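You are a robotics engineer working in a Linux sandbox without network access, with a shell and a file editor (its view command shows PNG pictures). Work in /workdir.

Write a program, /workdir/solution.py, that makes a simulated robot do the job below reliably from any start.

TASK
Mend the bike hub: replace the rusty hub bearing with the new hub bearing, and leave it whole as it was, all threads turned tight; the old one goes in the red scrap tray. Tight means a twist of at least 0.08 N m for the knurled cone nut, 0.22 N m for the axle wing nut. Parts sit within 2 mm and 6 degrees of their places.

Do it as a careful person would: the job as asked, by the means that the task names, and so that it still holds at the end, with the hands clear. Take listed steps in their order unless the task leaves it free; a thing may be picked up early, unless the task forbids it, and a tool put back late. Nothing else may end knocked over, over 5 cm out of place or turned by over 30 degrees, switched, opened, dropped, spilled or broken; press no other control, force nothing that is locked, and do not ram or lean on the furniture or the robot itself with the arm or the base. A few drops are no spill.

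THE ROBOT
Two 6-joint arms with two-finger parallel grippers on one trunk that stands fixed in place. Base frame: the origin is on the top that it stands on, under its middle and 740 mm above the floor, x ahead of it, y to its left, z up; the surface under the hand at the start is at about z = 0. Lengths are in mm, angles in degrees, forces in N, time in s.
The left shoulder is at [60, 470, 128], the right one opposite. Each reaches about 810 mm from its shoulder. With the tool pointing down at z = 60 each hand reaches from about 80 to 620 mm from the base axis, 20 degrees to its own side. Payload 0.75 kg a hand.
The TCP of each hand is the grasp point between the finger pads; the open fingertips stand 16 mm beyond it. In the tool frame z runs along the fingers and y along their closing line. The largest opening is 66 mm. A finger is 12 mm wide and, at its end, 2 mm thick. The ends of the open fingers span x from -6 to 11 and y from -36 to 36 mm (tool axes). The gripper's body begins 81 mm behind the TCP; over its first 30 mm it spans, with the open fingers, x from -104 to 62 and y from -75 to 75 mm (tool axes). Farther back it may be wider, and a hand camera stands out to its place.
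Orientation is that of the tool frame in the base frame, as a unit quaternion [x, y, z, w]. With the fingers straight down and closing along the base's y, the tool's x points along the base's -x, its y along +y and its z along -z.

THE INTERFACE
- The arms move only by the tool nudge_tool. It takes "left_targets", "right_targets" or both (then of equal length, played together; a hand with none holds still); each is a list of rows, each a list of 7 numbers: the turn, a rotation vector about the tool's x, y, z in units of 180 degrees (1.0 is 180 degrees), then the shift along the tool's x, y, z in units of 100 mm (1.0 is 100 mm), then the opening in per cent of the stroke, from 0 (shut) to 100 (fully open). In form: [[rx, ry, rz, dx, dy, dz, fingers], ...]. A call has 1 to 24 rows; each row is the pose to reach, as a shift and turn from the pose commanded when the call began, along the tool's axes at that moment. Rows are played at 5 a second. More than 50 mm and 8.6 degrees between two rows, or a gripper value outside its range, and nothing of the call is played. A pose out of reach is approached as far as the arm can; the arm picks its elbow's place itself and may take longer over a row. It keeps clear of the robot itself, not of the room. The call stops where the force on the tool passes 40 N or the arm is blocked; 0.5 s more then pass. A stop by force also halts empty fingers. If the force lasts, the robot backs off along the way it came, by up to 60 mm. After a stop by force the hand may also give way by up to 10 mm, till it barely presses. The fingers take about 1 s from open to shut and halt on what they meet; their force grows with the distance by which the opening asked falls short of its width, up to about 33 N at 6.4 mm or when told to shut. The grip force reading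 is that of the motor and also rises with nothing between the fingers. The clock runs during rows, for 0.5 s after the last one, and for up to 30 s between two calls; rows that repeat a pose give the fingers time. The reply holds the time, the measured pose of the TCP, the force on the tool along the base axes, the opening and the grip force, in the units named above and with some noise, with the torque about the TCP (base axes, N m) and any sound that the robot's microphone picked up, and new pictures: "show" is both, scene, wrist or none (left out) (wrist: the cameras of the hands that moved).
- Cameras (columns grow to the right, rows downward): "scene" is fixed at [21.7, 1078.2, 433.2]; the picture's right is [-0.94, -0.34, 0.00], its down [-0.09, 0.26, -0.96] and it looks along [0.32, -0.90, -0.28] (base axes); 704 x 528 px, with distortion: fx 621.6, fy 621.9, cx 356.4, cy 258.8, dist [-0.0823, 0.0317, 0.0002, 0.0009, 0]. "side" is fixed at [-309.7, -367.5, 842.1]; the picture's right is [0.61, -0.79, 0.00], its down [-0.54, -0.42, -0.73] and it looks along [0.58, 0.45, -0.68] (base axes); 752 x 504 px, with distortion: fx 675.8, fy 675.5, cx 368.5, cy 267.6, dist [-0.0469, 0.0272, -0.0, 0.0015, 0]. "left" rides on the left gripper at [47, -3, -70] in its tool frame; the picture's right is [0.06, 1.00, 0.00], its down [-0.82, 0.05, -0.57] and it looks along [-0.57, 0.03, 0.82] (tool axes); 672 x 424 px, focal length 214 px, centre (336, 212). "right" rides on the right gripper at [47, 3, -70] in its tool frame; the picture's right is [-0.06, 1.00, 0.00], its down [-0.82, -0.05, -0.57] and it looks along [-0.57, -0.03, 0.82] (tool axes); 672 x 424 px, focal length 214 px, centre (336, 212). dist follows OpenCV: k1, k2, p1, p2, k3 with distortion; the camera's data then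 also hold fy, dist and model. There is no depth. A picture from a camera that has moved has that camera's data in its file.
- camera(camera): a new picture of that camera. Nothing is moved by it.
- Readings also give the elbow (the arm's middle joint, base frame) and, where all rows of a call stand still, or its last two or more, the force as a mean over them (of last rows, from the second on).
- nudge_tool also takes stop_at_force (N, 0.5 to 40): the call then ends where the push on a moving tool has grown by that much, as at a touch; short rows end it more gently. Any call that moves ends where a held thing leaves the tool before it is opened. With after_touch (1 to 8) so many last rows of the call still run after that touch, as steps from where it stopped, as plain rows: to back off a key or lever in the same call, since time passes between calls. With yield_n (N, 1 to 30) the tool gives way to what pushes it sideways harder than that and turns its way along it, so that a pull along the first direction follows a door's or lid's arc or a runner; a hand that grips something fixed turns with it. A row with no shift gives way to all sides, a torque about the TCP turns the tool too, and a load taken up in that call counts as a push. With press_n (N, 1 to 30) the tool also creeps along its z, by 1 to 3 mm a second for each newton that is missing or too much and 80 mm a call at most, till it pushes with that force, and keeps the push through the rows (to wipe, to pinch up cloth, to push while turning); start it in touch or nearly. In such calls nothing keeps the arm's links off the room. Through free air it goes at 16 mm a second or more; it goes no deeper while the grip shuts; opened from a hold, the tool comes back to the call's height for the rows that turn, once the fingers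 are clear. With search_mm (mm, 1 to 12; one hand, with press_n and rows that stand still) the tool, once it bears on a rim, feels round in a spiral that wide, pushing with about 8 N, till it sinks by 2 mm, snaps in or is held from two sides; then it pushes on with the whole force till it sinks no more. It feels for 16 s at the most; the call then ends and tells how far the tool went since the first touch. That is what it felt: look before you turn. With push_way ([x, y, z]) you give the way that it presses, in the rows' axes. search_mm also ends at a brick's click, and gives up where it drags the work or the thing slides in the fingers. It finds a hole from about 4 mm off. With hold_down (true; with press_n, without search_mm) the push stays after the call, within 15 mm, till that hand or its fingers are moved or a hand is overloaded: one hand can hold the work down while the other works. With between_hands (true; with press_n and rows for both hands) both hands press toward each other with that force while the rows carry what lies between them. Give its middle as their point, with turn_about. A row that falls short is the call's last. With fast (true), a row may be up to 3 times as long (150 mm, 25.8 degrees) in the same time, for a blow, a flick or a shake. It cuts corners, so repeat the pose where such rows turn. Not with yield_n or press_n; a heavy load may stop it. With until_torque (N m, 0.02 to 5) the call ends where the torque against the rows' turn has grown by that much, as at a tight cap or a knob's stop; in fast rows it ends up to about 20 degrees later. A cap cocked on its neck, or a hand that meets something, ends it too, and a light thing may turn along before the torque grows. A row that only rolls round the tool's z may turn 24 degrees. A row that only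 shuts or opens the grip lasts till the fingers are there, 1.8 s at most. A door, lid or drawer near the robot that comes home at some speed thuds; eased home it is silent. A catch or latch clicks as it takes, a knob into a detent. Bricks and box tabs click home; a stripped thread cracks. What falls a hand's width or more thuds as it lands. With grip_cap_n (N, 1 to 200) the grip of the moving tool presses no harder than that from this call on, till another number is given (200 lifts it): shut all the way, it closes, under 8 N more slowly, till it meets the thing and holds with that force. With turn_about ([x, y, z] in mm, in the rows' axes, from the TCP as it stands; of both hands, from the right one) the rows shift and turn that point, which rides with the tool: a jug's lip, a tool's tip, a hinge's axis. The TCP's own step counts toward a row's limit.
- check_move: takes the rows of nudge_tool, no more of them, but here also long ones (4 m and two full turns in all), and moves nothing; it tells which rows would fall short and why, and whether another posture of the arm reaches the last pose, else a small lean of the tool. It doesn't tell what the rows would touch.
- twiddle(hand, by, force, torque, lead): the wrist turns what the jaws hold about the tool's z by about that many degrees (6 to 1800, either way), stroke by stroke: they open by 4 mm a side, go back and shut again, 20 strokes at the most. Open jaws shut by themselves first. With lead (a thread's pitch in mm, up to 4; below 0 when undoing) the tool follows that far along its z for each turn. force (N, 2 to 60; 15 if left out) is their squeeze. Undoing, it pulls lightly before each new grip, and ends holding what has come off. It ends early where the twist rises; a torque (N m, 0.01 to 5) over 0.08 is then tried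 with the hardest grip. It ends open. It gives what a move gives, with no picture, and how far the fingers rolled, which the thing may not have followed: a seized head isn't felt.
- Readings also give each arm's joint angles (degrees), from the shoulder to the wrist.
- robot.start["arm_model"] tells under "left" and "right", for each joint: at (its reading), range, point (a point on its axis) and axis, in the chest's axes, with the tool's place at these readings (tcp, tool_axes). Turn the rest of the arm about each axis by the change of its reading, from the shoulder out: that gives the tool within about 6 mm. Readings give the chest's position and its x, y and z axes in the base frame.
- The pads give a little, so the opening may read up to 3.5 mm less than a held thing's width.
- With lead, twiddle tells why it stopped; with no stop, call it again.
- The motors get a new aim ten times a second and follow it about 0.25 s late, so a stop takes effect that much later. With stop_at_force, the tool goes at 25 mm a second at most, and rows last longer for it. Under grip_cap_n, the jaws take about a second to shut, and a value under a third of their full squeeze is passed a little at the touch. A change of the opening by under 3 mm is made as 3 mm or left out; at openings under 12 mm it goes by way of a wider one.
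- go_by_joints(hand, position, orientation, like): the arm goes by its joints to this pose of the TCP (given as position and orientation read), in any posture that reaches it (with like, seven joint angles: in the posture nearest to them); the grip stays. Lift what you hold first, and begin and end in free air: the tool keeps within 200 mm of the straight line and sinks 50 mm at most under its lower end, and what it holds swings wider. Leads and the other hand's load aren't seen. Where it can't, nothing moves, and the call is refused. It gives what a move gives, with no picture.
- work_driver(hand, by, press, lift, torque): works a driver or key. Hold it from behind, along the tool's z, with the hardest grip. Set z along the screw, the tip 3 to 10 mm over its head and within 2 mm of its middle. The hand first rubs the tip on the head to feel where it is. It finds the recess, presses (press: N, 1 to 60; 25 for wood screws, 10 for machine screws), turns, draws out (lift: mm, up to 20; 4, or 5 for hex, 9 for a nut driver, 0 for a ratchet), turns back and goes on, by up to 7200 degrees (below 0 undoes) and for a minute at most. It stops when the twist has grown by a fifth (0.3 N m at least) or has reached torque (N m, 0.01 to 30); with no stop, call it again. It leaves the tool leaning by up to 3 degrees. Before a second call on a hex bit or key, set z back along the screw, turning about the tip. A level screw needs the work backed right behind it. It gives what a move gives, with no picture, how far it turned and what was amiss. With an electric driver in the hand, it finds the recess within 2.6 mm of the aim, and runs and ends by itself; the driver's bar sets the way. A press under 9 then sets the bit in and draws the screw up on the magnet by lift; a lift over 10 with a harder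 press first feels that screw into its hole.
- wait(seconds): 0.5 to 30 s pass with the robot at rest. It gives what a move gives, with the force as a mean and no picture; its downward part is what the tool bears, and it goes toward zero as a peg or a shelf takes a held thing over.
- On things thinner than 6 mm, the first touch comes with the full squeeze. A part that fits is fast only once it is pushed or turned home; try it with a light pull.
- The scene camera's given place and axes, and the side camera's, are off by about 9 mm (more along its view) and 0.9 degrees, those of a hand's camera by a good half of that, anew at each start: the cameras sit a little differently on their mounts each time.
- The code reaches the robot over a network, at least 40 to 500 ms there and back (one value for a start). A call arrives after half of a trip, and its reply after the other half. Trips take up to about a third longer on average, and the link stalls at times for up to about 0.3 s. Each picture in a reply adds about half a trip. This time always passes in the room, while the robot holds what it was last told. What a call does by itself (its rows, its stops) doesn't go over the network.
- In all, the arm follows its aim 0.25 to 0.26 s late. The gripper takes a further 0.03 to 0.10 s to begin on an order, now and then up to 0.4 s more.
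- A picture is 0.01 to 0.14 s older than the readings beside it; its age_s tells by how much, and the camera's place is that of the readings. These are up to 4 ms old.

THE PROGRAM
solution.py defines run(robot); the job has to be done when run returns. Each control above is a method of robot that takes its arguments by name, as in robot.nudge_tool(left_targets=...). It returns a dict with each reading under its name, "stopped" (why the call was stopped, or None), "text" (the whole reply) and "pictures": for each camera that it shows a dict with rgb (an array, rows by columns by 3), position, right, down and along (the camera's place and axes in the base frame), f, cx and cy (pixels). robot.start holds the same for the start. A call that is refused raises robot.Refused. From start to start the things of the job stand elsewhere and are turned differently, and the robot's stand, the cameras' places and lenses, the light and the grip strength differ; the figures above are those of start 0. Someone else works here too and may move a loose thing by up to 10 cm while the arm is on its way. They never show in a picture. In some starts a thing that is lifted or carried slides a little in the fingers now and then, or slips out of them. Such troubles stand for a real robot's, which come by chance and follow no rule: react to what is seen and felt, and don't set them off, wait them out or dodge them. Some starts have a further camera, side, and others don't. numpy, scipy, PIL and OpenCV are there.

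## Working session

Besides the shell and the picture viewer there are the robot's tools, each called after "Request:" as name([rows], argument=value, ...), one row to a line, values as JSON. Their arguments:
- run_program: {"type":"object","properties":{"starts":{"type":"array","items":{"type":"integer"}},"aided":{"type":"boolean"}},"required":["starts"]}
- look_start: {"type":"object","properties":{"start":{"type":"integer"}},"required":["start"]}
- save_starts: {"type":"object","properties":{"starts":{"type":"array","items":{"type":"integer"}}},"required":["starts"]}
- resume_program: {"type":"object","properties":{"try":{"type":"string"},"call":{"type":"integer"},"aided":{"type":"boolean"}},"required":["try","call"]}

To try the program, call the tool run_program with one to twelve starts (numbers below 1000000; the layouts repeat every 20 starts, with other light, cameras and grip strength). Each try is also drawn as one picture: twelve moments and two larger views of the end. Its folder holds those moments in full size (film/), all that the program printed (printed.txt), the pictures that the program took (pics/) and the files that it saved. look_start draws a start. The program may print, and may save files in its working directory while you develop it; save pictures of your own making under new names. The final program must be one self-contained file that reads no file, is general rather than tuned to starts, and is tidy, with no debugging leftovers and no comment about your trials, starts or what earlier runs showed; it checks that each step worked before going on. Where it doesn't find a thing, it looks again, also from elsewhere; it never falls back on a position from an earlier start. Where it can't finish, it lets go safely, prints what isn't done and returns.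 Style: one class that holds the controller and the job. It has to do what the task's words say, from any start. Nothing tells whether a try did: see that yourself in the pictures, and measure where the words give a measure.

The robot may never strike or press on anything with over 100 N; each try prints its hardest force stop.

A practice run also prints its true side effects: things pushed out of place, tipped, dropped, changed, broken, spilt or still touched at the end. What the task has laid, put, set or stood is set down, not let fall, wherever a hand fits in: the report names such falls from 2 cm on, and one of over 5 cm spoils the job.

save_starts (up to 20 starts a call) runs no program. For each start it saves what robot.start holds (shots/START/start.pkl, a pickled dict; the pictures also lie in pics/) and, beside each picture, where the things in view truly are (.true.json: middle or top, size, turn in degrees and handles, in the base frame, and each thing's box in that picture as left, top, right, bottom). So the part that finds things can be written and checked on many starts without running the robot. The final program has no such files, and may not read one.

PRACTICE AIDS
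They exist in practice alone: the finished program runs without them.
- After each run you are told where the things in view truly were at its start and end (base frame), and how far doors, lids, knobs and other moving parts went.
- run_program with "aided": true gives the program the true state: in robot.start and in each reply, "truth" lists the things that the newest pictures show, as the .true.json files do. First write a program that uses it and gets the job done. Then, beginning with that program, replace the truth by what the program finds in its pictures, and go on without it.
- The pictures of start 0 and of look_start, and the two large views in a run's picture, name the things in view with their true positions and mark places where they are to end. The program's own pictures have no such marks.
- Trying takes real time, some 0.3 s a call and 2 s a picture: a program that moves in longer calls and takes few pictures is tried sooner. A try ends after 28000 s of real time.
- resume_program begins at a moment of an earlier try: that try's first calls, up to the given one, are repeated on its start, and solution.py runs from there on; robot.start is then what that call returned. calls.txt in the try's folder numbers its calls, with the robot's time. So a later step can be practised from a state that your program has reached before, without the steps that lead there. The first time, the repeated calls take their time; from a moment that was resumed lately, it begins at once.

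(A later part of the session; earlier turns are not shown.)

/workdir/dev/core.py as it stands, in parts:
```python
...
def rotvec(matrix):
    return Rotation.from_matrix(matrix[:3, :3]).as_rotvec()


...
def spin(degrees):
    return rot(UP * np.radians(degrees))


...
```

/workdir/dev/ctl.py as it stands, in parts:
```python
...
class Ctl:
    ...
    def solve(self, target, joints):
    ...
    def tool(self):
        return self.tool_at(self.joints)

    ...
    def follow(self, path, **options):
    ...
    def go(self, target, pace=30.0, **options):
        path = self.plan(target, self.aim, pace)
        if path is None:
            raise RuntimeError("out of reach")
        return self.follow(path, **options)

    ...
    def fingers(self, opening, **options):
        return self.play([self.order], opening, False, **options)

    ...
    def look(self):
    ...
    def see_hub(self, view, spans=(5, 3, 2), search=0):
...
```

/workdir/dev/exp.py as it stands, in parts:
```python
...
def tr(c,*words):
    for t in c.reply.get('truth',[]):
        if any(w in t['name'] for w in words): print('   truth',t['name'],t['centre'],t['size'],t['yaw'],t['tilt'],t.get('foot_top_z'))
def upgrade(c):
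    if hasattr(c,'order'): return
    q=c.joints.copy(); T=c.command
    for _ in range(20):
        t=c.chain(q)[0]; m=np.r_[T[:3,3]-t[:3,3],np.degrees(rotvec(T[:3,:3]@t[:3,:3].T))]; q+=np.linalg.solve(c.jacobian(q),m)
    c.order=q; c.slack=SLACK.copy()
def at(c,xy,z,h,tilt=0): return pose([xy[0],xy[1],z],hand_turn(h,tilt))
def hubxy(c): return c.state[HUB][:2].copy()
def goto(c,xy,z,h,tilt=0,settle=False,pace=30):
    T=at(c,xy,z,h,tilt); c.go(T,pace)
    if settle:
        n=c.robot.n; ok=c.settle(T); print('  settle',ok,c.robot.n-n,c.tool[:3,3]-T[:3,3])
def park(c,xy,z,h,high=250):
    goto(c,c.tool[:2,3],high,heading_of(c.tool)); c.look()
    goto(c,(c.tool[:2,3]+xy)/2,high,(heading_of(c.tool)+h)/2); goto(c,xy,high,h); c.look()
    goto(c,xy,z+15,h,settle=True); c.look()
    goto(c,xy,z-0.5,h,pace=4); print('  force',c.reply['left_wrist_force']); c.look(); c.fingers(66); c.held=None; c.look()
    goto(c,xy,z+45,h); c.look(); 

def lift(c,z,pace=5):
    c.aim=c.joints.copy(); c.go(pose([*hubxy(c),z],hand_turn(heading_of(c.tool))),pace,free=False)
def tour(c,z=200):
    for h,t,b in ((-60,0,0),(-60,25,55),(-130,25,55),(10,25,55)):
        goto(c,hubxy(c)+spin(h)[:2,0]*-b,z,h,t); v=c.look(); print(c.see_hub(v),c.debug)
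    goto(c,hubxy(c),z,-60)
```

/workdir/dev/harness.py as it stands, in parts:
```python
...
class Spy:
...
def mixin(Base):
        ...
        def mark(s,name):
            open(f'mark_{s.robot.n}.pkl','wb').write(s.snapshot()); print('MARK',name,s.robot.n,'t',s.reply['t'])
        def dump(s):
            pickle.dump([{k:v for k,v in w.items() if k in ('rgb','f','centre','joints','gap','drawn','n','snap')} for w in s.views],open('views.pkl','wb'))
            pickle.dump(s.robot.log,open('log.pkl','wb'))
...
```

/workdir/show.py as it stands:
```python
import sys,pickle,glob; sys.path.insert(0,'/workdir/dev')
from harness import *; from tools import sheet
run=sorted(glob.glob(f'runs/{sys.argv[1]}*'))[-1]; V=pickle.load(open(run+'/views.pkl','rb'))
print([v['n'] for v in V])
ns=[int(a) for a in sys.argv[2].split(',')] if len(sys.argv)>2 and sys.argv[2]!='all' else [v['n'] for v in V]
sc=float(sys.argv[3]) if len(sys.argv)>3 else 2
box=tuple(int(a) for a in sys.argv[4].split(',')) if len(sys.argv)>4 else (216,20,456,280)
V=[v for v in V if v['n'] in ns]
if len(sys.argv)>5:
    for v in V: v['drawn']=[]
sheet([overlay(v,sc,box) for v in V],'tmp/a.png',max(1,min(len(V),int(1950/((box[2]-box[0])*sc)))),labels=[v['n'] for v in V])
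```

View /workdir/tmp/a.png

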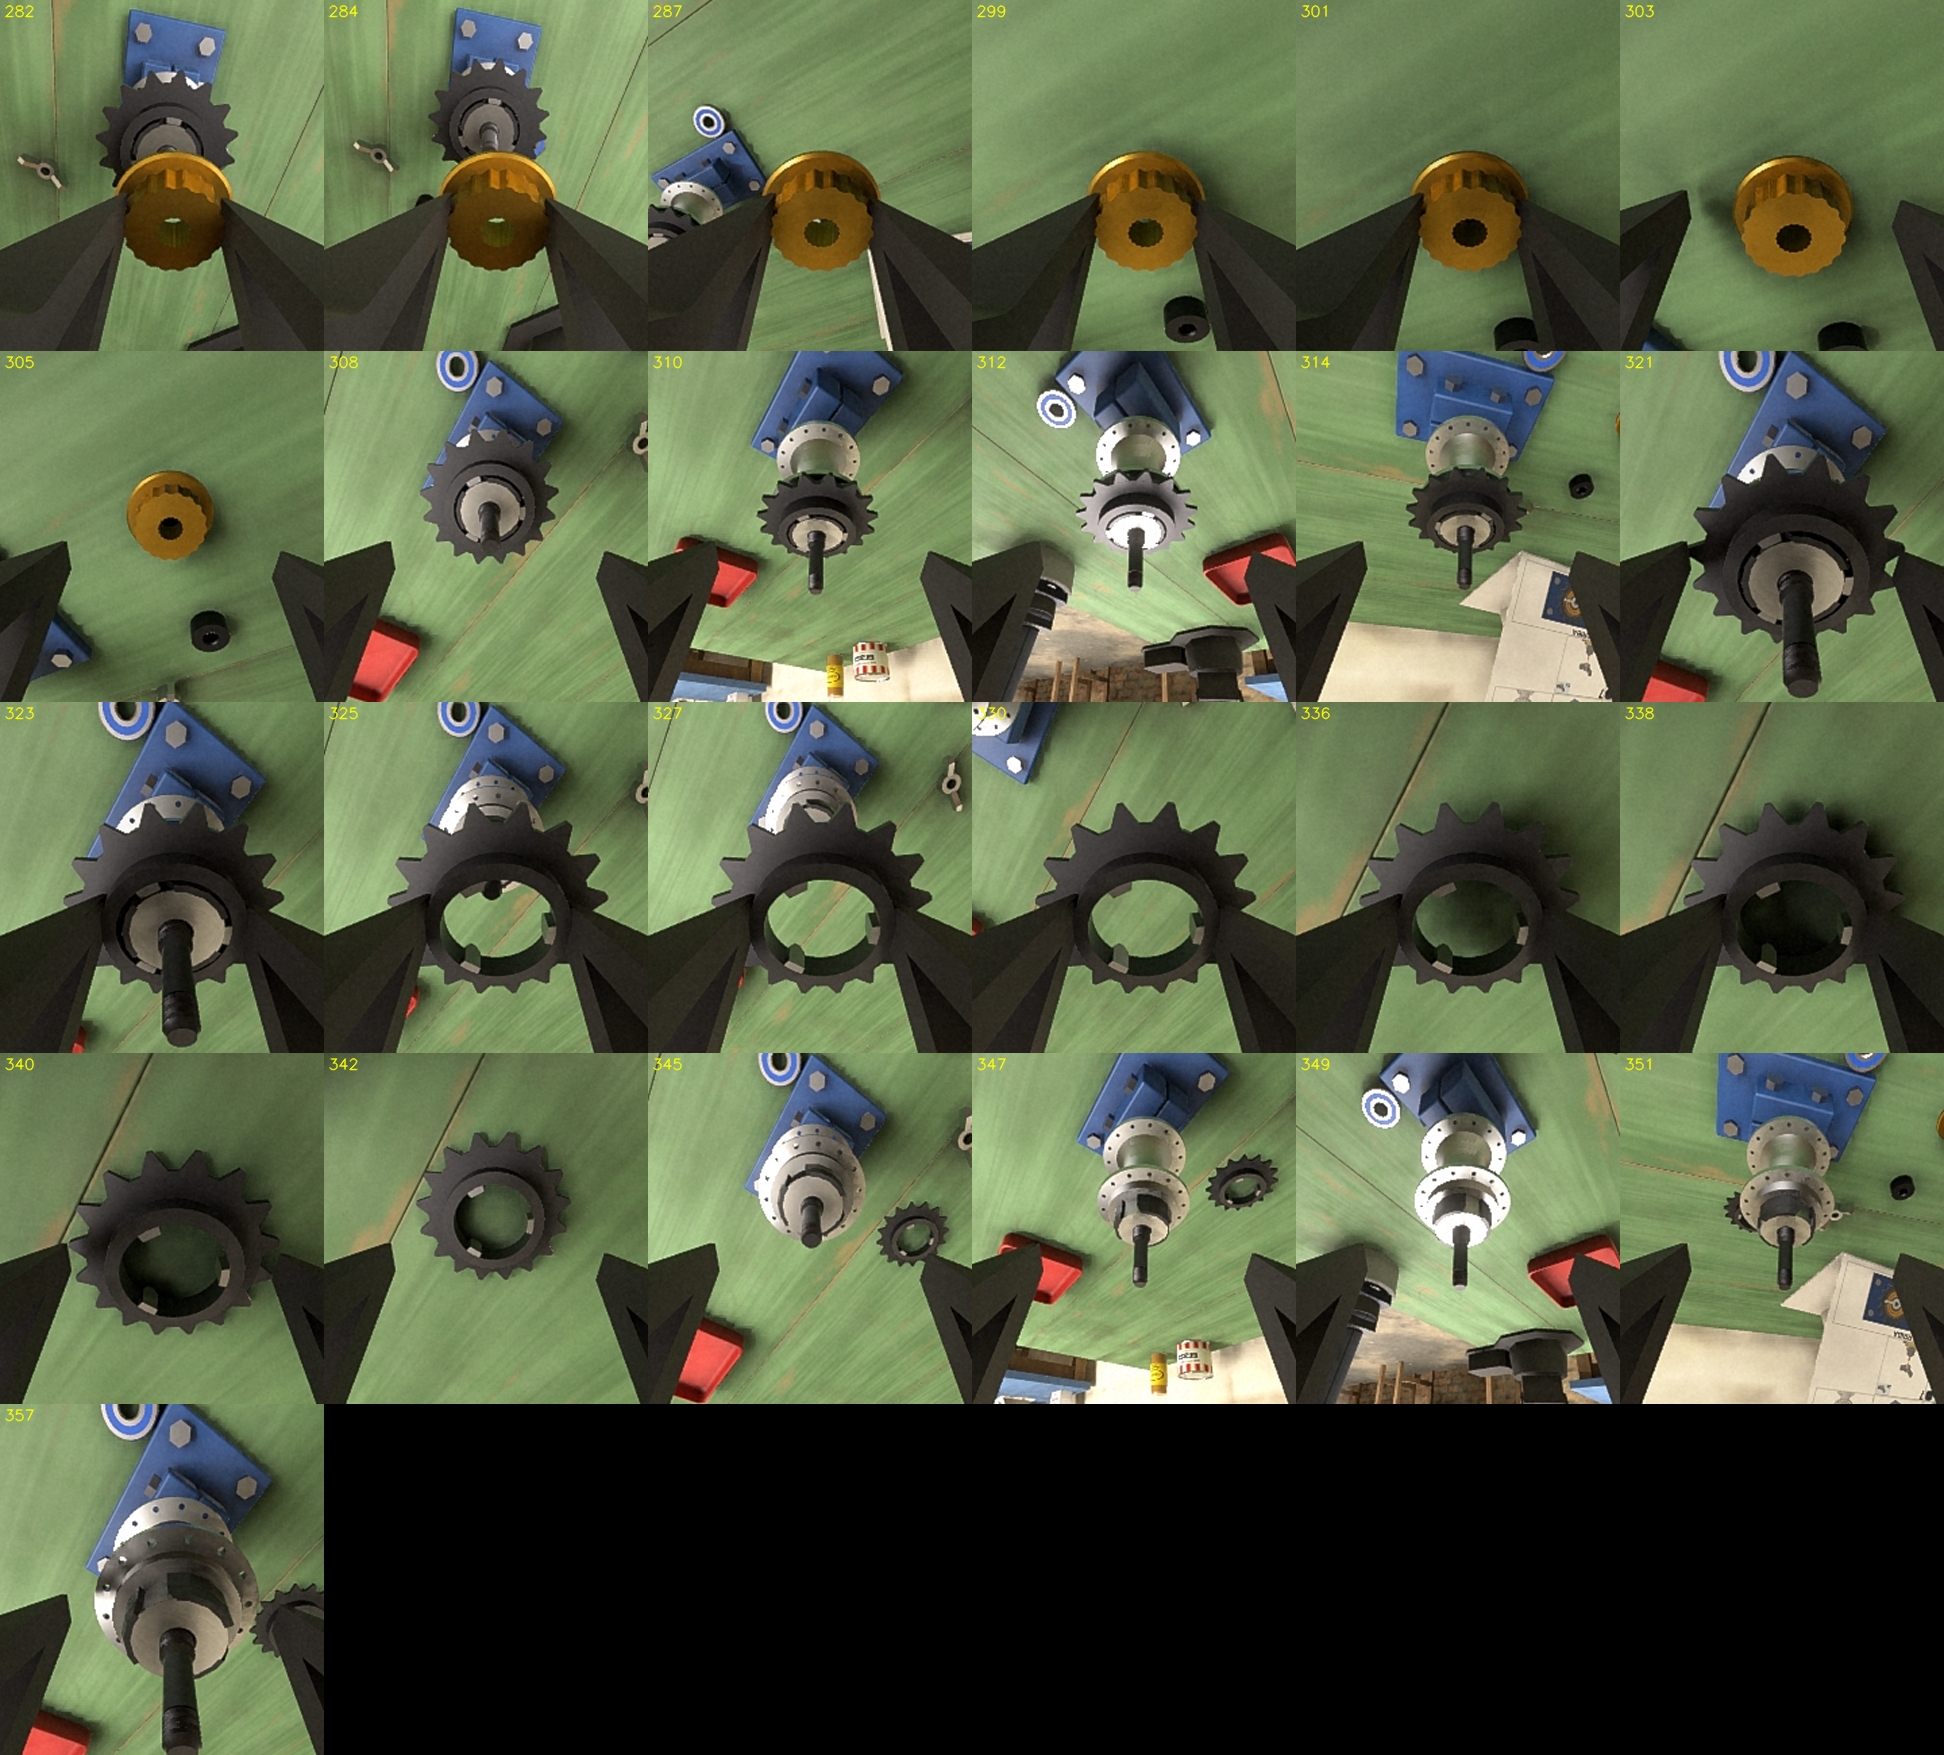

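```bash
cd /workdir; python3 show.py 014 321,345,347,357,330,351 4.5 266,110,406,290 nodots
```

```text
[282, 284, 287, 299, 301, 303, 305, 308, 310, 312, 314, 321, 323, 325, 327, 330, 336, 338, 340, 342, 345, 347, 349, 351, 357]
```

View /workdir/tmp/a.png

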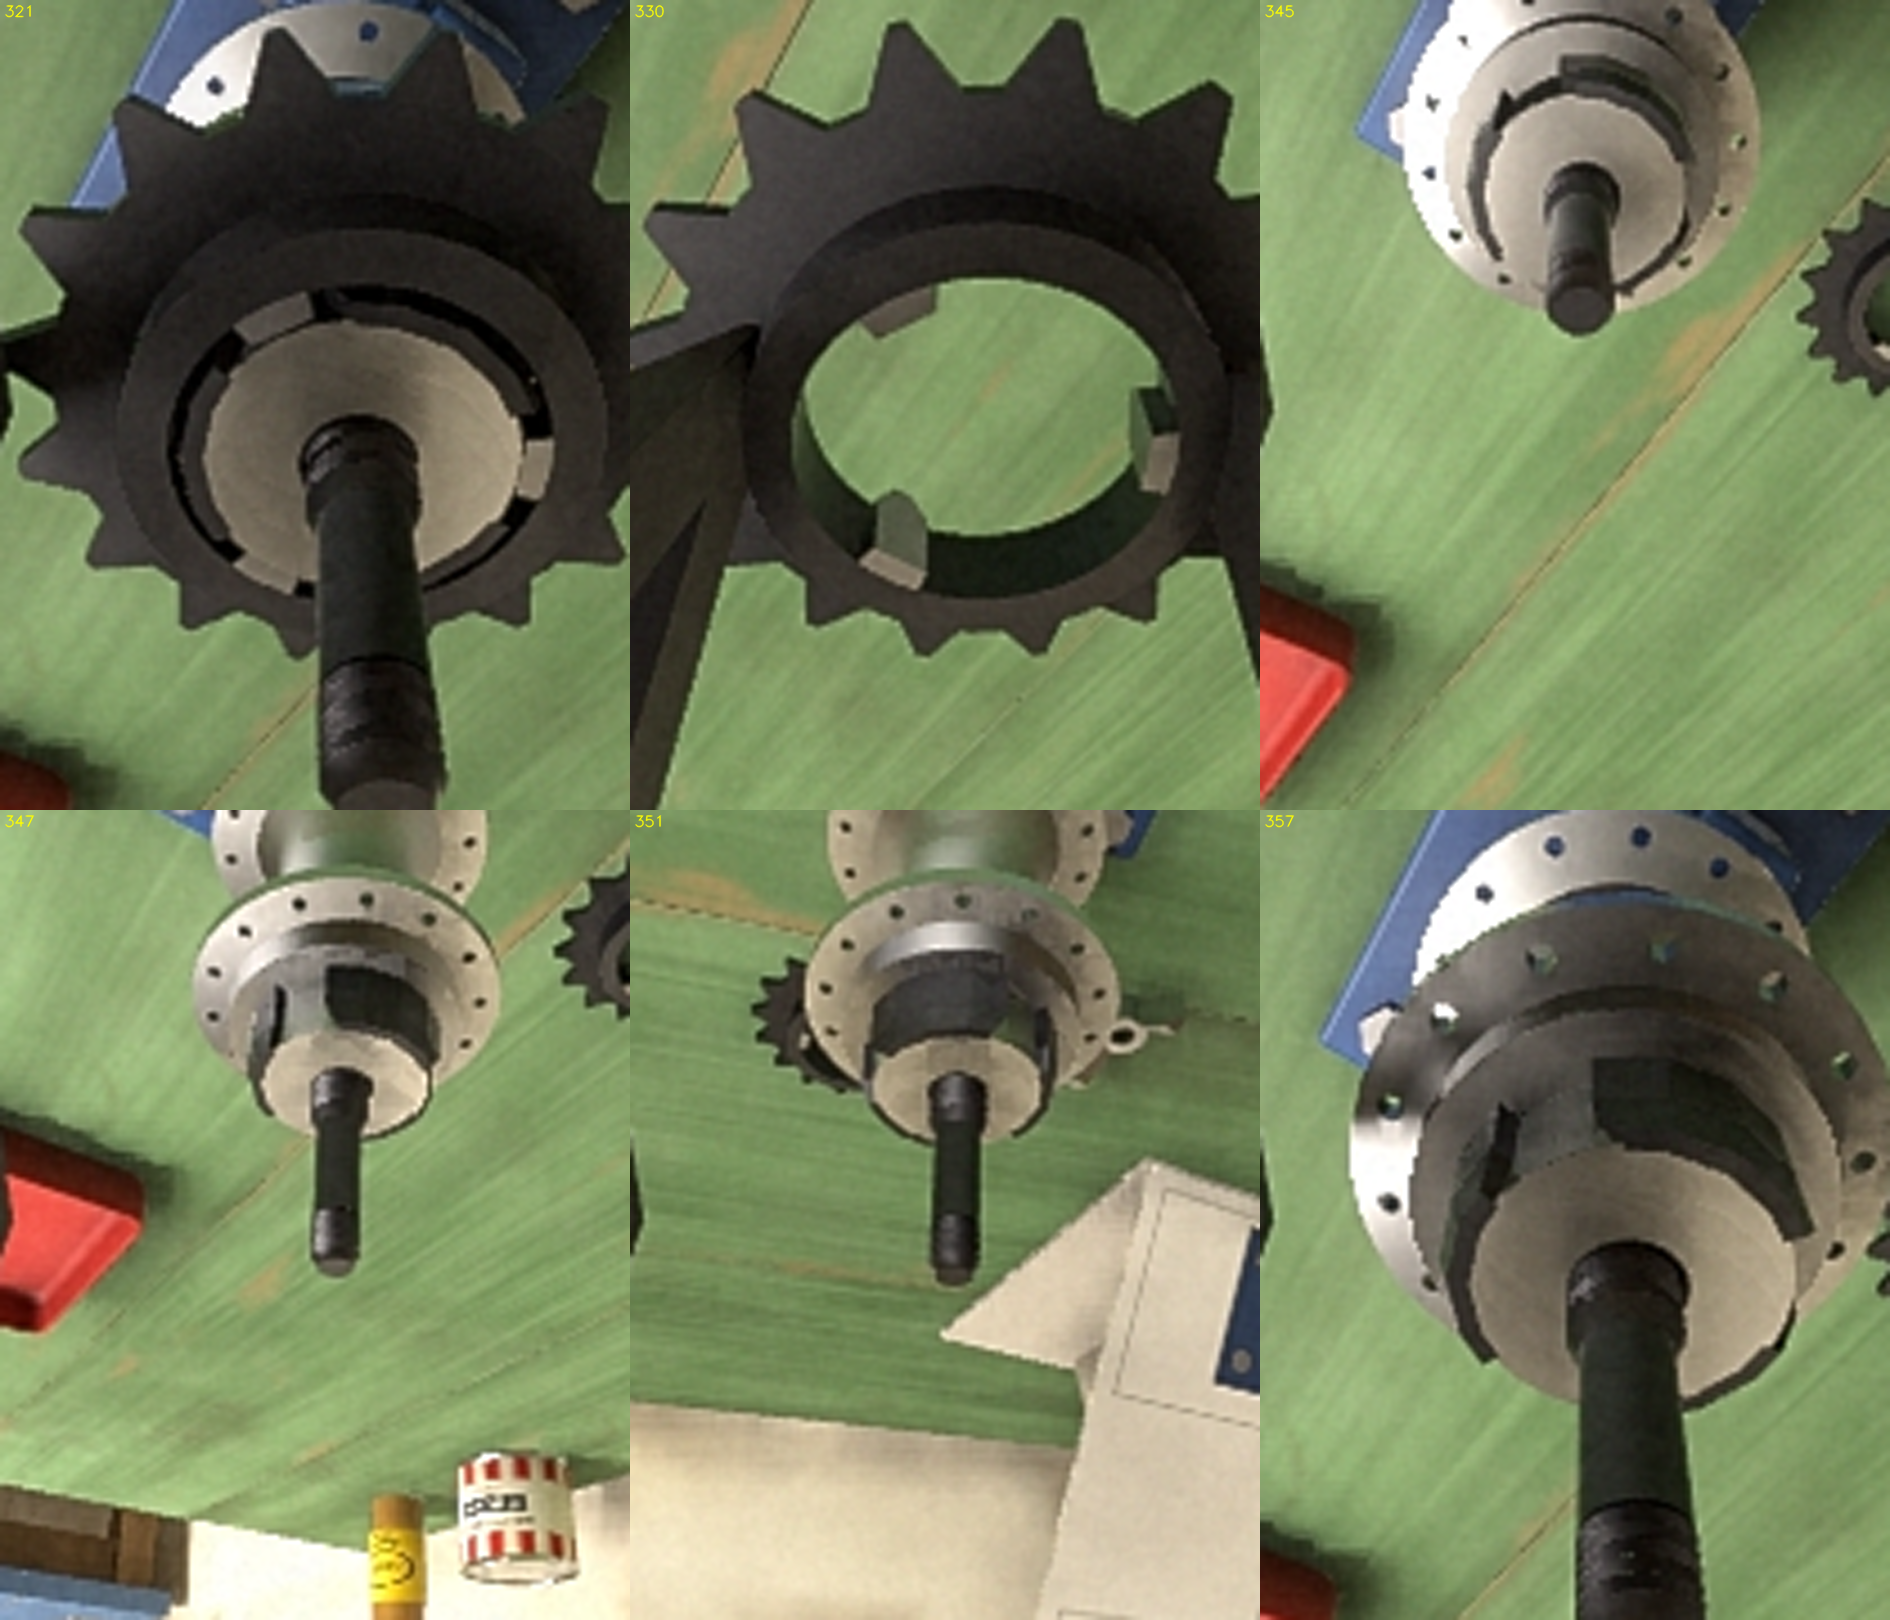

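```bash
cd /workdir; echo /workdir/runs/014_start0/mark_357.pkl > resume.txt
cat > solution.py <<'E'
import sys; sys.path.insert(0,'/workdir/dev')
from exp import *
def run(robot):
    c=mixin(Ctl)(robot); upgrade(c)
    try:
        goto(c,hubxy(c),135,-90,settle=True,pace=8)
        c.fingers(0); print('gap',c.gap); c.look(); c.stack.remove('shell')
        lift(c,150); print(c.reply['left_wrist_force'],c.tool[:3,3]); c.look(); tr(c,'shell','rusty')
        lift(c,200); print(c.reply['left_wrist_force'],c.tool[:3,3]);
        lift(c,260); print(c.reply['left_wrist_force'],c.tool[:3,3]); c.look(); tr(c,'shell','rusty')
        park(c,np.array([150,230.]),78,-90,270); tr(c,'shell')
        goto(c,[150,230],230,-60); tour(c); tr(c,'rusty')
        c.mark('bare')
        for z,b in ((150,60),(110,45)):
            goto(c,hubxy(c)+spin(0)[:2,0]*-b,200,0,20); goto(c,hubxy(c)+spin(0)[:2,0]*-b,z,0,38); v=c.look(); print(c.see_hub(v),c.debug)
        c.mark('tilted')
    finally: c.dump()
E
```

```text
(no output)
```

Request:
resume_program(try="014_start0", call=357, aided=true)

```text
start 0: the program ran to its end; ended at 666 s after 51 calls; force stops 0; side effects: none; picture: runs/015_start0/film.png
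truly, at the start (base frame, mm): new hub bearing middle [209.0, 139.0, 5.0], turned 115.0 degrees; flanged hub shell middle [260.0, 100.0, 93.0], turned -90.0 degrees; three-lug sprocket middle [260.0, 100.0, 123.0], turned -90.0 degrees; axle spacer middle [260.0, 100.0, 150.0], turned -90.0 degrees; knurled cone nut middle [260.0, 100.0, 137.0], turned -90.0 degrees; axle wing nut middle [260.0, 100.0, 166.0], turned -90.0 degrees; scrap top [255.0, -190.0, 4.0], turned -90.0 degrees; red scrap tray middle [255.0, -190.0, 13.0], turned -90.0 degrees; bike hub leaflet middle [572.0, 400.0, 133.0], turned -104.0 degrees
truly, at the end (base frame, mm): new hub bearing middle [209.0, 139.0, 5.0], turned 115.0 degrees; flanged hub shell middle [157.0, 226.0, 36.0], turned -90.0 degrees; three-lug sprocket middle [385.0, 90.0, 6.0], turned -90.0 degrees; axle spacer middle [308.0, 228.0, 6.0], turned -60.0 degrees; knurled cone nut middle [236.0, 238.0, 8.0], turned -131.0 degrees; axle wing nut middle [358.0, 177.0, 10.0], turned 150.0 degrees; rusty hub bearing middle [260.0, 100.0, 60.0], turned -90.0 degrees; scrap top [255.0, -190.0, 4.0], turned -90.0 degrees; red scrap tray middle [255.0, -190.0, 13.0], turned -90.0 degrees
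resumed at 357 590.8 590.8
  settle False 12 [-0.41 -0.07 -0.03]
gap 33.2
[-7.0, 11.5, -6.2] [253.92  99.4  150.08]
   truth flanged hub shell [260.0, 101.0, 108.0] [54.0, 54.0, 72.0] -90.0 0 [72.0, 144.0]
[0.7, -1.4, -10.3] [253.58  99.63 197.4 ]
[-7.3, 12.9, -10.5] [252.87  99.61 259.33]
   truth flanged hub shell [259.0, 100.0, 217.0] [54.0, 54.0, 72.0] -90.0 2 [180.0, 254.0]
   truth rusty hub bearing [260.0, 100.0, 60.0] [29.0, 29.0, 9.0] -90.0 0 [55.0, 64.0]
  settle True 2 [ 0.17 -0.28 -0.37]
  force [-0.4, 1.2, 8.1]
   truth flanged hub shell [157.0, 226.0, 36.0] [54.0, 54.0, 72.0] -90.0 0 [0.0, 72.0]
True (array([-0.2 ,  0.28,  0.1 , -0.04, -0.  ,  0.02]), np.float64(0.8734177215189873), 158)
True (array([ 0.45,  0.08, -1.02, -0.06, -0.05, -0.01]), np.float64(0.8581081081081081), 148)
True (array([ 0.01, -0.41, -1.16, -0.11,  0.02,  0.04]), np.float64(0.7814569536423841), 151)
True (array([ 0.22, -0.2 , -0.33, -0.03, -0.01,  0.02]), np.float64(0.8571428571428571), 161)
   truth rusty hub bearing [260.0, 100.0, 60.0] [29.0, 29.0, 9.0] -90.0 0 [55.0, 64.0]
MARK bare 402 t 656.4
True (array([-0.29, -0.17, -0.53, -0.02,  0.08,  0.08]), np.float64(0.825), 160)
True (array([-0.01, -0.1 , -0.16,  0.03,  0.05,  0.02]), np.float64(0.8354430379746836), 158)
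MARK tilted 408 t 665.8
```

```bash
cd /workdir; python3 show.py 015 all 1.6 216,20,456,300 nodots
```

```text
[372, 374, 377, 379, 382, 386, 388, 390, 392, 395, 397, 399, 401, 405, 408]
```

View /workdir/tmp/a.png

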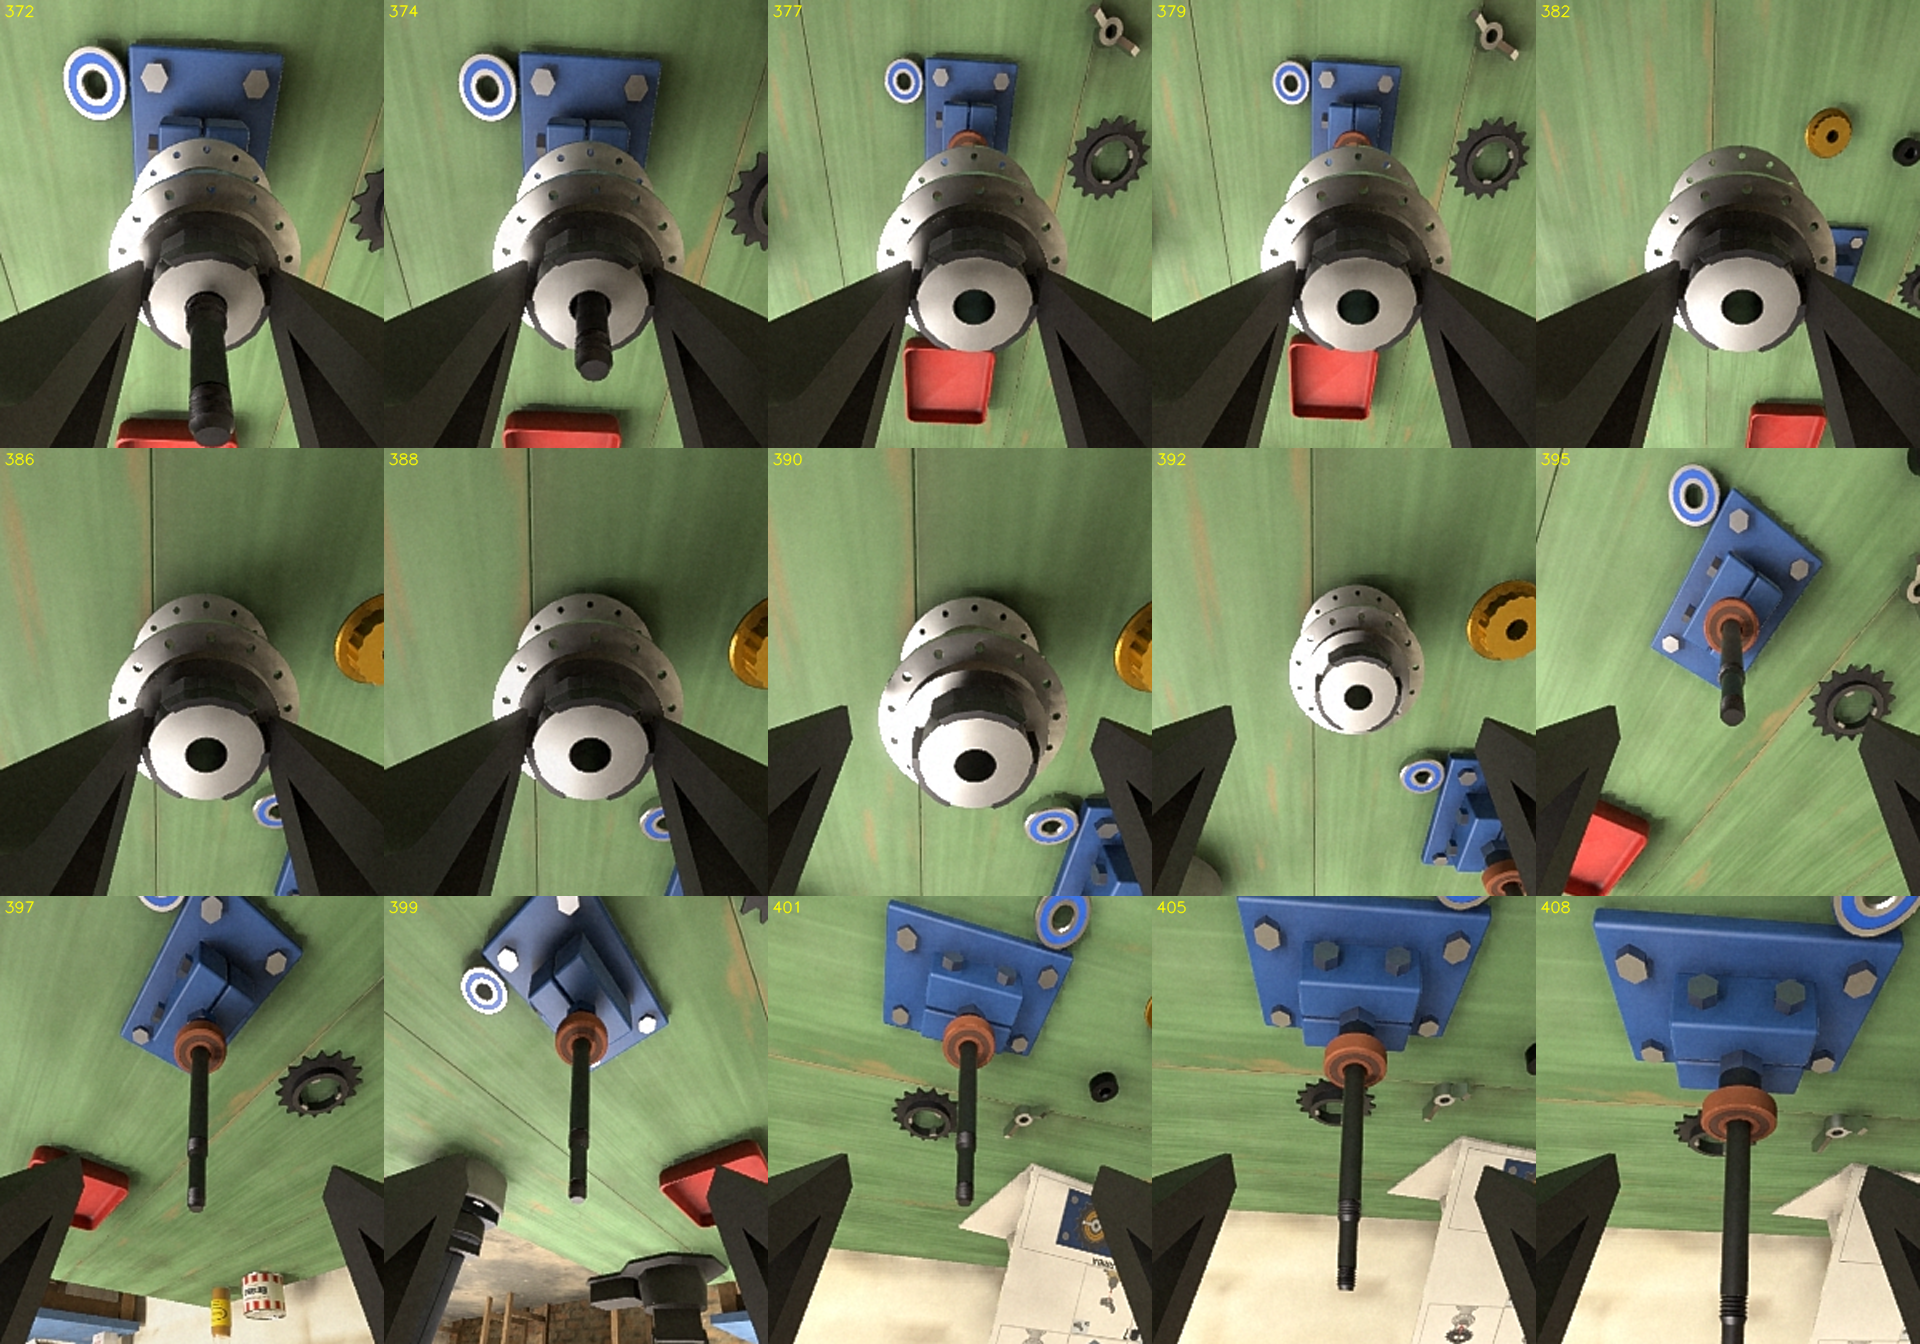

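```bash
cd /workdir; grep -E "^36[0-9] " runs/015_start0/trace.txt | cut -c1-220; echo /workdir/runs/015_start0/mark_408.pkl > resume.txt
cat > solution.py <<'E'
import sys; sys.path.insert(0,'/workdir/dev')
from exp import *
def run(robot):
    c=mixin(Ctl)(robot); upgrade(c)
    try:
        c.fingers(46)
        goto(c,hubxy(c)+[-25,0],95,0,38,pace=10)
        goto(c,hubxy(c)+[-6,0],72,0,38,settle=True,pace=6); v=c.look(); print(c.see_hub(v),c.debug); c.mark('around old')
        c.fingers(0); print('gap',c.gap,c.reply['left_wrist_force']); c.look(); c.stack.remove('old')
        for z in (76,80,86,100,140,200):
            c.aim=c.joints.copy(); c.go(at(c,hubxy(c)+[-6,0],z,0,38),6,free=False); print(z,c.tool[:3,3],c.reply['left_wrist_force'],c.gap)
            if z in (86,140,200): c.look(); tr(c,'rusty')
        goto(c,hubxy(c)+[-6,0],230,0,38)
        goto(c,[250,-190],200,-70,38); c.look(); goto(c,[250,-190],60,-70,38); c.look()
        goto(c,[250,-190],19,-70,38,pace=5); print(c.tool[:3,3],c.reply['left_wrist_force'],c.joints); c.look(); c.fingers(46); c.look(); tr(c,'rusty')
        goto(c,[250,-170],100,-70,30); c.fingers(66); c.look(); goto(c,[250,-170],230,-60,0)
        tour(c)
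        c.mark('empty')
    finally: c.dump()
E
```

```text
360 nudge_tool t=594.6 {'left_targets': 1} p=[255.1, 92.6, 134.1] F=[-5.2, 9.8, -2.6] M=[-0.26, -0.09, 0.01] gap=66.0,0.0 q=[62.3, 13.8, 0.0, 90.0, 0.8, 75.1, -27.2] []
361 nudge_tool t=595.5 {'left_targets': 1} p=[256.2, 91.1, 135.4] F=[-5.2, 10.7, -4.0] M=[-0.24, -0.04, 0.0] gap=66.0,0.1 q=[62.4, 13.9, 0.0, 89.5, 0.6, 75.2, -27.0] []
362 nudge_tool t=596.5 {'left_targets': 1} p=[255.7, 92.0, 135.3] F=[-5.0, 8.5, -2.7] M=[-0.21, -0.16, 0.0] gap=66.0,0.1 q=[62.4, 14.0, 0.0, 89.5, 0.6, 75.4, -27.0] []
363 nudge_tool t=597.5 {'left_targets': 1} p=[255.5, 92.3, 135.1] F=[-6.0, 11.1, -4.0] M=[-0.29, -0.14, -0.03] gap=66.0,0.0 q=[62.4, 14.0, 0.0, 89.5, 0.6, 75.7, -27.0] []
364 nudge_tool t=598.4 {'left_targets': 1} p=[256.3, 90.0, 135.4] F=[-1.4, 1.3, -0.2] M=[0.28, 0.07, -0.02] gap=66.0,0.0 q=[62.3, 14.0, 0.0, 89.4, 0.8, 75.0, -27.1] []
365 nudge_tool t=599.3 {'left_targets': 1} p=[255.7, 91.4, 135.4] F=[1.1, -0.9, 0.0] M=[-0.29, -0.14, 0.01] gap=66.0,0.1 q=[62.3, 14.0, 0.0, 89.4, 0.8, 75.3, -27.2] []
366 nudge_tool t=600.2 {'left_targets': 1} p=[255.4, 92.1, 135.4] F=[0.0, -0.7, -0.1] M=[-0.16, -0.14, 0.03] gap=66.0,0.0 q=[62.3, 14.0, 0.0, 89.4, 0.8, 75.7, -27.2] []
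367 nudge_tool t=601.1 {'left_targets': 1} p=[255.5, 92.1, 134.0] F=[-5.9, 10.8, -2.9] M=[0.0, -0.03, 0.0] gap=66.0,0.1 q=[62.3, 14.2, 0.0, 89.4, 0.8, 75.6, -27.2] []
368 nudge_tool t=602.0 {'left_targets': 1} p=[255.2, 94.1, 133.3] F=[7.4, -14.2, 0.8] M=[0.2, 0.17, -0.02] gap=66.0,0.1 q=[62.2, 12.8, 0.0, 91.5, 0.7, 73.4, -27.3] []
369 nudge_tool t=602.9 {'left_targets': 1} p=[255.0, 92.3, 133.5] F=[5.0, -10.4, -0.4] M=[0.31, 0.04, -0.03] gap=66.0,0.1 q=[62.2, 12.8, 0.0, 91.6, 0.9, 72.8, -27.4] []
```

Request:
resume_program(try="015_start0", call=408, aided=true)

```text
start 0: the program crashed; ended at 697 s after 22 calls; force stops 0; side effects: bh rusty is still touched; picture: runs/016_start0/film.png
truly, at the start (base frame, mm): new hub bearing middle [209.0, 139.0, 5.0], turned 115.0 degrees; flanged hub shell middle [260.0, 100.0, 93.0], turned -90.0 degrees; three-lug sprocket middle [260.0, 100.0, 123.0], turned -90.0 degrees; axle spacer middle [260.0, 100.0, 150.0], turned -90.0 degrees; knurled cone nut middle [260.0, 100.0, 137.0], turned -90.0 degrees; axle wing nut middle [260.0, 100.0, 166.0], turned -90.0 degrees; scrap top [255.0, -190.0, 4.0], turned -90.0 degrees; red scrap tray middle [255.0, -190.0, 13.0], turned -90.0 degrees; bike hub leaflet middle [572.0, 400.0, 133.0], turned -104.0 degrees
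truly, at the end (base frame, mm): new hub bearing middle [209.0, 139.0, 5.0], turned 115.0 degrees; flanged hub shell middle [157.0, 226.0, 36.0], turned -90.0 degrees; three-lug sprocket middle [385.0, 90.0, 6.0], turned -90.0 degrees; axle spacer middle [308.0, 228.0, 6.0], turned -60.0 degrees; knurled cone nut middle [236.0, 238.0, 8.0], turned -131.0 degrees; axle wing nut middle [358.0, 177.0, 10.0], turned 150.0 degrees; rusty hub bearing middle [258.0, 98.0, 216.0], turned -91.0 degrees; scrap top [255.0, -190.0, 4.0], turned -90.0 degrees; red scrap tray middle [255.0, -190.0, 13.0], turned -90.0 degrees
resumed at 408 665.8 665.8
  settle True 6 [ 0.08  0.02 -0.34]
True (array([ 0.33,  0.29, -0.28, -0.01, -0.  ,  0.05]), np.float64(0.7394366197183099), 142)
MARK around old 418 t 676.9
gap 28.0 [-1.2, 1.6, 5.6]
76 [248.06  98.19  72.3 ] [1.7, 3.7, -15.6] 28.0
80 [248.14  98.43  73.01] [3.8, -0.4, -19.4] 28.0
86 [248.06  98.54  73.64] [7.3, -9.9, -24.4] 28.0
   truth rusty hub bearing [260.0, 100.0, 62.0] [29.0, 29.0, 9.0] -90.0 1 [57.0, 67.0]
100 [248.27  98.41  83.11] [7.1, -16.5, -26.3] 28.0
140 [248.42  98.06 120.56] [6.3, -11.9, -27.2] 28.0
   truth rusty hub bearing [260.0, 100.0, 108.0] [29.0, 29.0, 9.0] -90.0 2 [103.0, 114.0]
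200 [246.25  96.92 199.27] [1.4, -1.1, -7.4] 28.0
   truth rusty hub bearing [258.0, 99.0, 187.0] [29.0, 29.0, 9.0] -91.0 2 [182.0, 192.0]
Traceback (most recent call last):
  File "solution.py", line 14, in run
    goto(c,[250,-190],200,-70,38); c.look(); goto(c,[250,-190],60,-70,38); c.look()
    ~~~~^^^^^^^^^^^^^^^^^^^^^^^^^
  File "/workdir/dev/exp.py", line 14, in goto
    T=at(c,xy,z,h,tilt); c.go(T,pace)
                         ~~~~^^^^^^^^
  File "/workdir/dev/ctl.py", line 153, in go
    raise RuntimeError("out of reach")
RuntimeError: out of reach
```

```bash
cd /workdir; python3 show.py 016 all 1.6 216,20,456,300 nodots
```

```text
[418, 420, 424, 427, 429]
```

View /workdir/tmp/a.png

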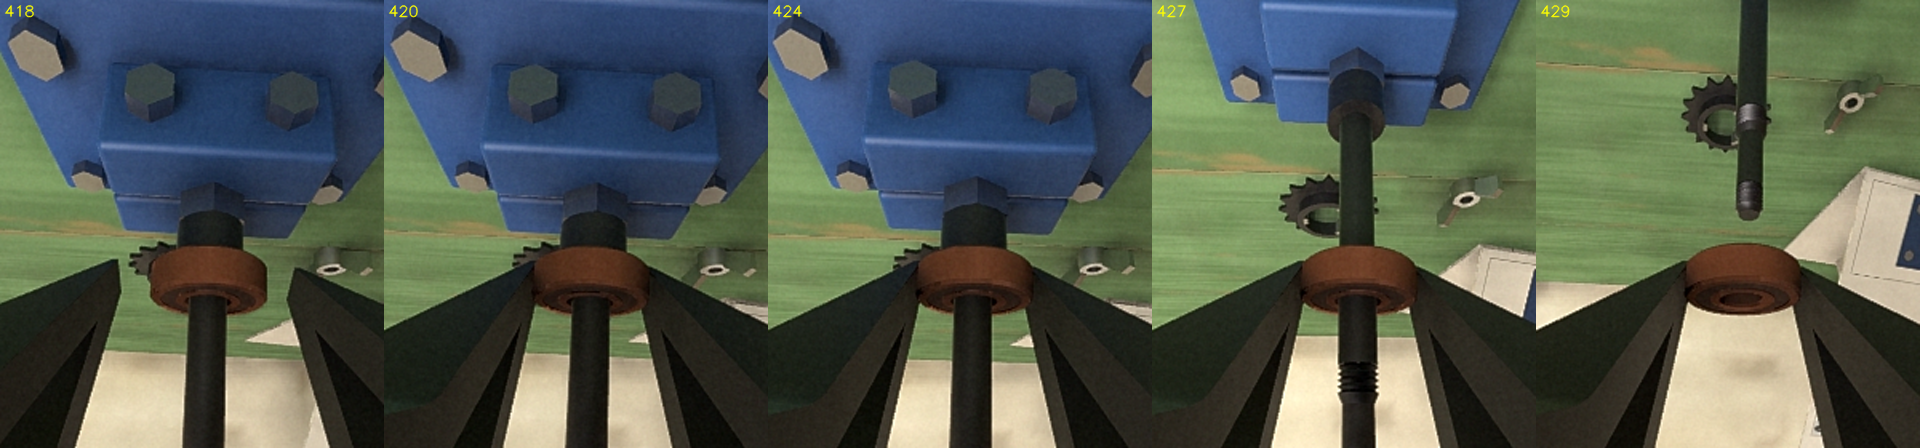

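```bash
cd /workdir; echo /workdir/runs/016_start0/mark_418.pkl > resume.txt
cat > solution.py <<'E'
import sys; sys.path.insert(0,'/workdir/dev')
from exp import *
def run(robot):
    c=mixin(Ctl)(robot); upgrade(c)
    try:
        c.fingers(0); c.stack.remove('old')
        for z in (80,90,100,110):
            T=at(c,hubxy(c)+[-6,0],z,0,38); c.go(T,6,free=False); print(z,c.tool[:3,3],np.degrees(rotvec(c.tool[:3,:3]@T[:3,:3].T)),c.reply['left_wrist_force'],c.reply['left_moment'],c.gap)
        c.look(); tr(c,'rusty')
        T=at(c,hubxy(c)+[-6,0],c.tool[2,3],0,38); c.go(T,6,free=False); print(c.tool[:3,3],np.degrees(rotvec(c.tool[:3,:3]@T[:3,:3].T)),c.reply['left_wrist_force'],c.gap)
        c.fingers(46); c.look(); tr(c,'rusty')
    finally: c.dump()
E
```

```text
(no output)
```

Request:
resume_program(try="016_start0", call=418, aided=true)

```text
start 0: the program ran to its end; ended at 689 s after 9 calls; force stops 0; side effects: none; picture: runs/017_start0/film.png
truly, at the start (base frame, mm): new hub bearing middle [209.0, 139.0, 5.0], turned 115.0 degrees; flanged hub shell middle [260.0, 100.0, 93.0], turned -90.0 degrees; three-lug sprocket middle [260.0, 100.0, 123.0], turned -90.0 degrees; axle spacer middle [260.0, 100.0, 150.0], turned -90.0 degrees; knurled cone nut middle [260.0, 100.0, 137.0], turned -90.0 degrees; axle wing nut middle [260.0, 100.0, 166.0], turned -90.0 degrees; scrap top [255.0, -190.0, 4.0], turned -90.0 degrees; red scrap tray middle [255.0, -190.0, 13.0], turned -90.0 degrees; bike hub leaflet middle [572.0, 400.0, 133.0], turned -104.0 degrees
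truly, at the end (base frame, mm): new hub bearing middle [209.0, 139.0, 5.0], turned 115.0 degrees; flanged hub shell middle [157.0, 226.0, 36.0], turned -90.0 degrees; three-lug sprocket middle [385.0, 90.0, 6.0], turned -90.0 degrees; axle spacer middle [308.0, 228.0, 6.0], turned -60.0 degrees; knurled cone nut middle [236.0, 238.0, 8.0], turned -131.0 degrees; axle wing nut middle [358.0, 177.0, 10.0], turned 150.0 degrees; rusty hub bearing middle [260.0, 100.0, 81.0], turned -90.0 degrees; scrap top [255.0, -190.0, 4.0], turned -90.0 degrees; red scrap tray middle [255.0, -190.0, 13.0], turned -90.0 degrees; bike hub leaflet middle [572.0, 400.0, 133.0], turned -104.0 degrees
resumed at 418 676.9 676.9
80 [248.39  98.47  72.49] [ 0.08  0.65 -0.13] [4.3, -0.6, -19.0] [-0.33, 0.06, -0.28] 28.0
90 [248.08  98.36  75.46] [ 0.85  0.87 -0.19] [6.5, -8.6, -26.5] [-0.41, 0.01, -0.3] 28.0
100 [248.2   98.19  83.23] [0.89 0.97 0.12] [7.1, -13.0, -28.8] [-0.43, 0.0, -0.28] 28.0
110 [248.04  98.36  92.76] [ 0.93  0.93 -0.04] [8.4, -14.0, -28.4] [-0.42, 0.03, -0.3] 28.0
   truth rusty hub bearing [260.0, 100.0, 80.0] [29.0, 29.0, 9.0] -90.0 1 [76.0, 85.0]
[247.96  98.6   93.  ] [ 0.29 -0.27 -0.26] [-2.0, -3.5, 7.1] 28.0
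   truth rusty hub bearing [260.0, 100.0, 81.0] [29.0, 29.0, 9.0] -90.0 1 [76.0, 85.0]
```

```bash
cd /workdir; echo /workdir/runs/016_start0/mark_418.pkl > resume.txt
cat >> dev/exp.py <<'E'
def swing(c,T):
    q=c.solve(T,c.aim)
    if q is None:
        for j7 in (-90,0,90):
            q=c.solve(T,[60,10,80,0,60,j7])
            if q is not None: break
    n=int(np.abs(q-c.aim).max()/2.5)+1
    c.follow([c.aim+(q-c.aim)*(k+1)/n for k in range(n)])
E
cat > solution.py <<'E'
import sys; sys.path.insert(0,'/workdir/dev')
from exp import *
def run(robot):
    c=mixin(Ctl)(robot); upgrade(c)
    try:
        c.fingers(0); c.stack.remove('old')
        for z in (130,140,150,160,170,180,190,200):
            T=at(c,hubxy(c)+[-6,0],z,0,38); c.go(T,6,free=False); print(z,c.tool[:3,3],c.reply['left_wrist_force'],c.gap)
        goto(c,hubxy(c)+[-6,0],215,0,38)
        swing(c,at(c,[250,-190],120,-50,38)); c.look(); goto(c,[250,-190],50,-50,38); c.look()
        goto(c,[250,-190],19,-50,38,pace=5); print(c.tool[:3,3],c.reply['left_wrist_force'],c.joints); c.look(); c.fingers(46); c.look(); tr(c,'rusty')
        goto(c,[250,-170],100,-50,30); c.fingers(66); c.look(); swing(c,at(c,hubxy(c),260,-60))
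        tour(c)
        c.mark('empty')
        for h,t,b,z in ((0,0,20,200),(0,38,70,120),(0,38,40,60)):
            goto(c,np.array([203,140.])+[-b,0],z,h,t); c.look()
        c.mark('near new')
    finally: c.dump()
E
cat dev/ba.py | head -70
```

```text
from vis import *
from arm import *
def bundle(views,p,free,iters=4,prior=None,verbose=True):
    """views: list of dict(F, T, model(p)->solids, mask)"""
    p=dict(p)
    for it in range(iters):
        A=np.zeros((len(free),)*2); b=np.zeros(len(free)); tot=[]
        for v in views:
            S=v['model'](p); T,info=fit(v['F'],S,v['T'],v.get('st',3),v.get('sr',1),v.get('pivot',(0,0,100)),v.get('mask'),ranges=(3,2)); v['T']=T; v['info']=info
            g=info['good']; n=info['n'][g]; uv=info['uv'][g]; eye=inv(T)[:3,3]; P=edges(S,eye)[0][g]
            Jp=np.stack([((proj(app(T@pose(rot(d[3:]),d[:3]),P))-uv)*n).sum(1)/1e-4 for d in np.eye(6)*1e-4],1)
            Js=[]
            for k in free:
                q=dict(p); q[k]+=1e-3; Js.append(((proj(app(T,edges(v['model'](q),eye)[0][g]))-uv)*n).sum(1)/1e-3)
            Js=np.stack(Js,1); r=info['off'][g]; w=1/(1+(r/.5)**2)*np.minimum(info['strength'][g]/.2,1)
            Hpp=Jp.T@(Jp*w[:,None])+np.diag(v.get('reg',np.zeros(6))); Hps=Jp.T@(Js*w[:,None]); K=np.linalg.solve(Hpp,Hps)
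            A+=Js.T@(Js*w[:,None])-Hps.T@K; b+=Js.T@(w*r)-K.T@(Jp.T@(w*r)); tot.append(r)
        d=np.linalg.solve(A+np.eye(len(free))*2,b)
        for k,x in zip(free,d): p[k]+=x
        if verbose: print(it,np.concatenate(tot).std().round(3),{k:round(float(p[k]),2) for k in free})
    return p
```

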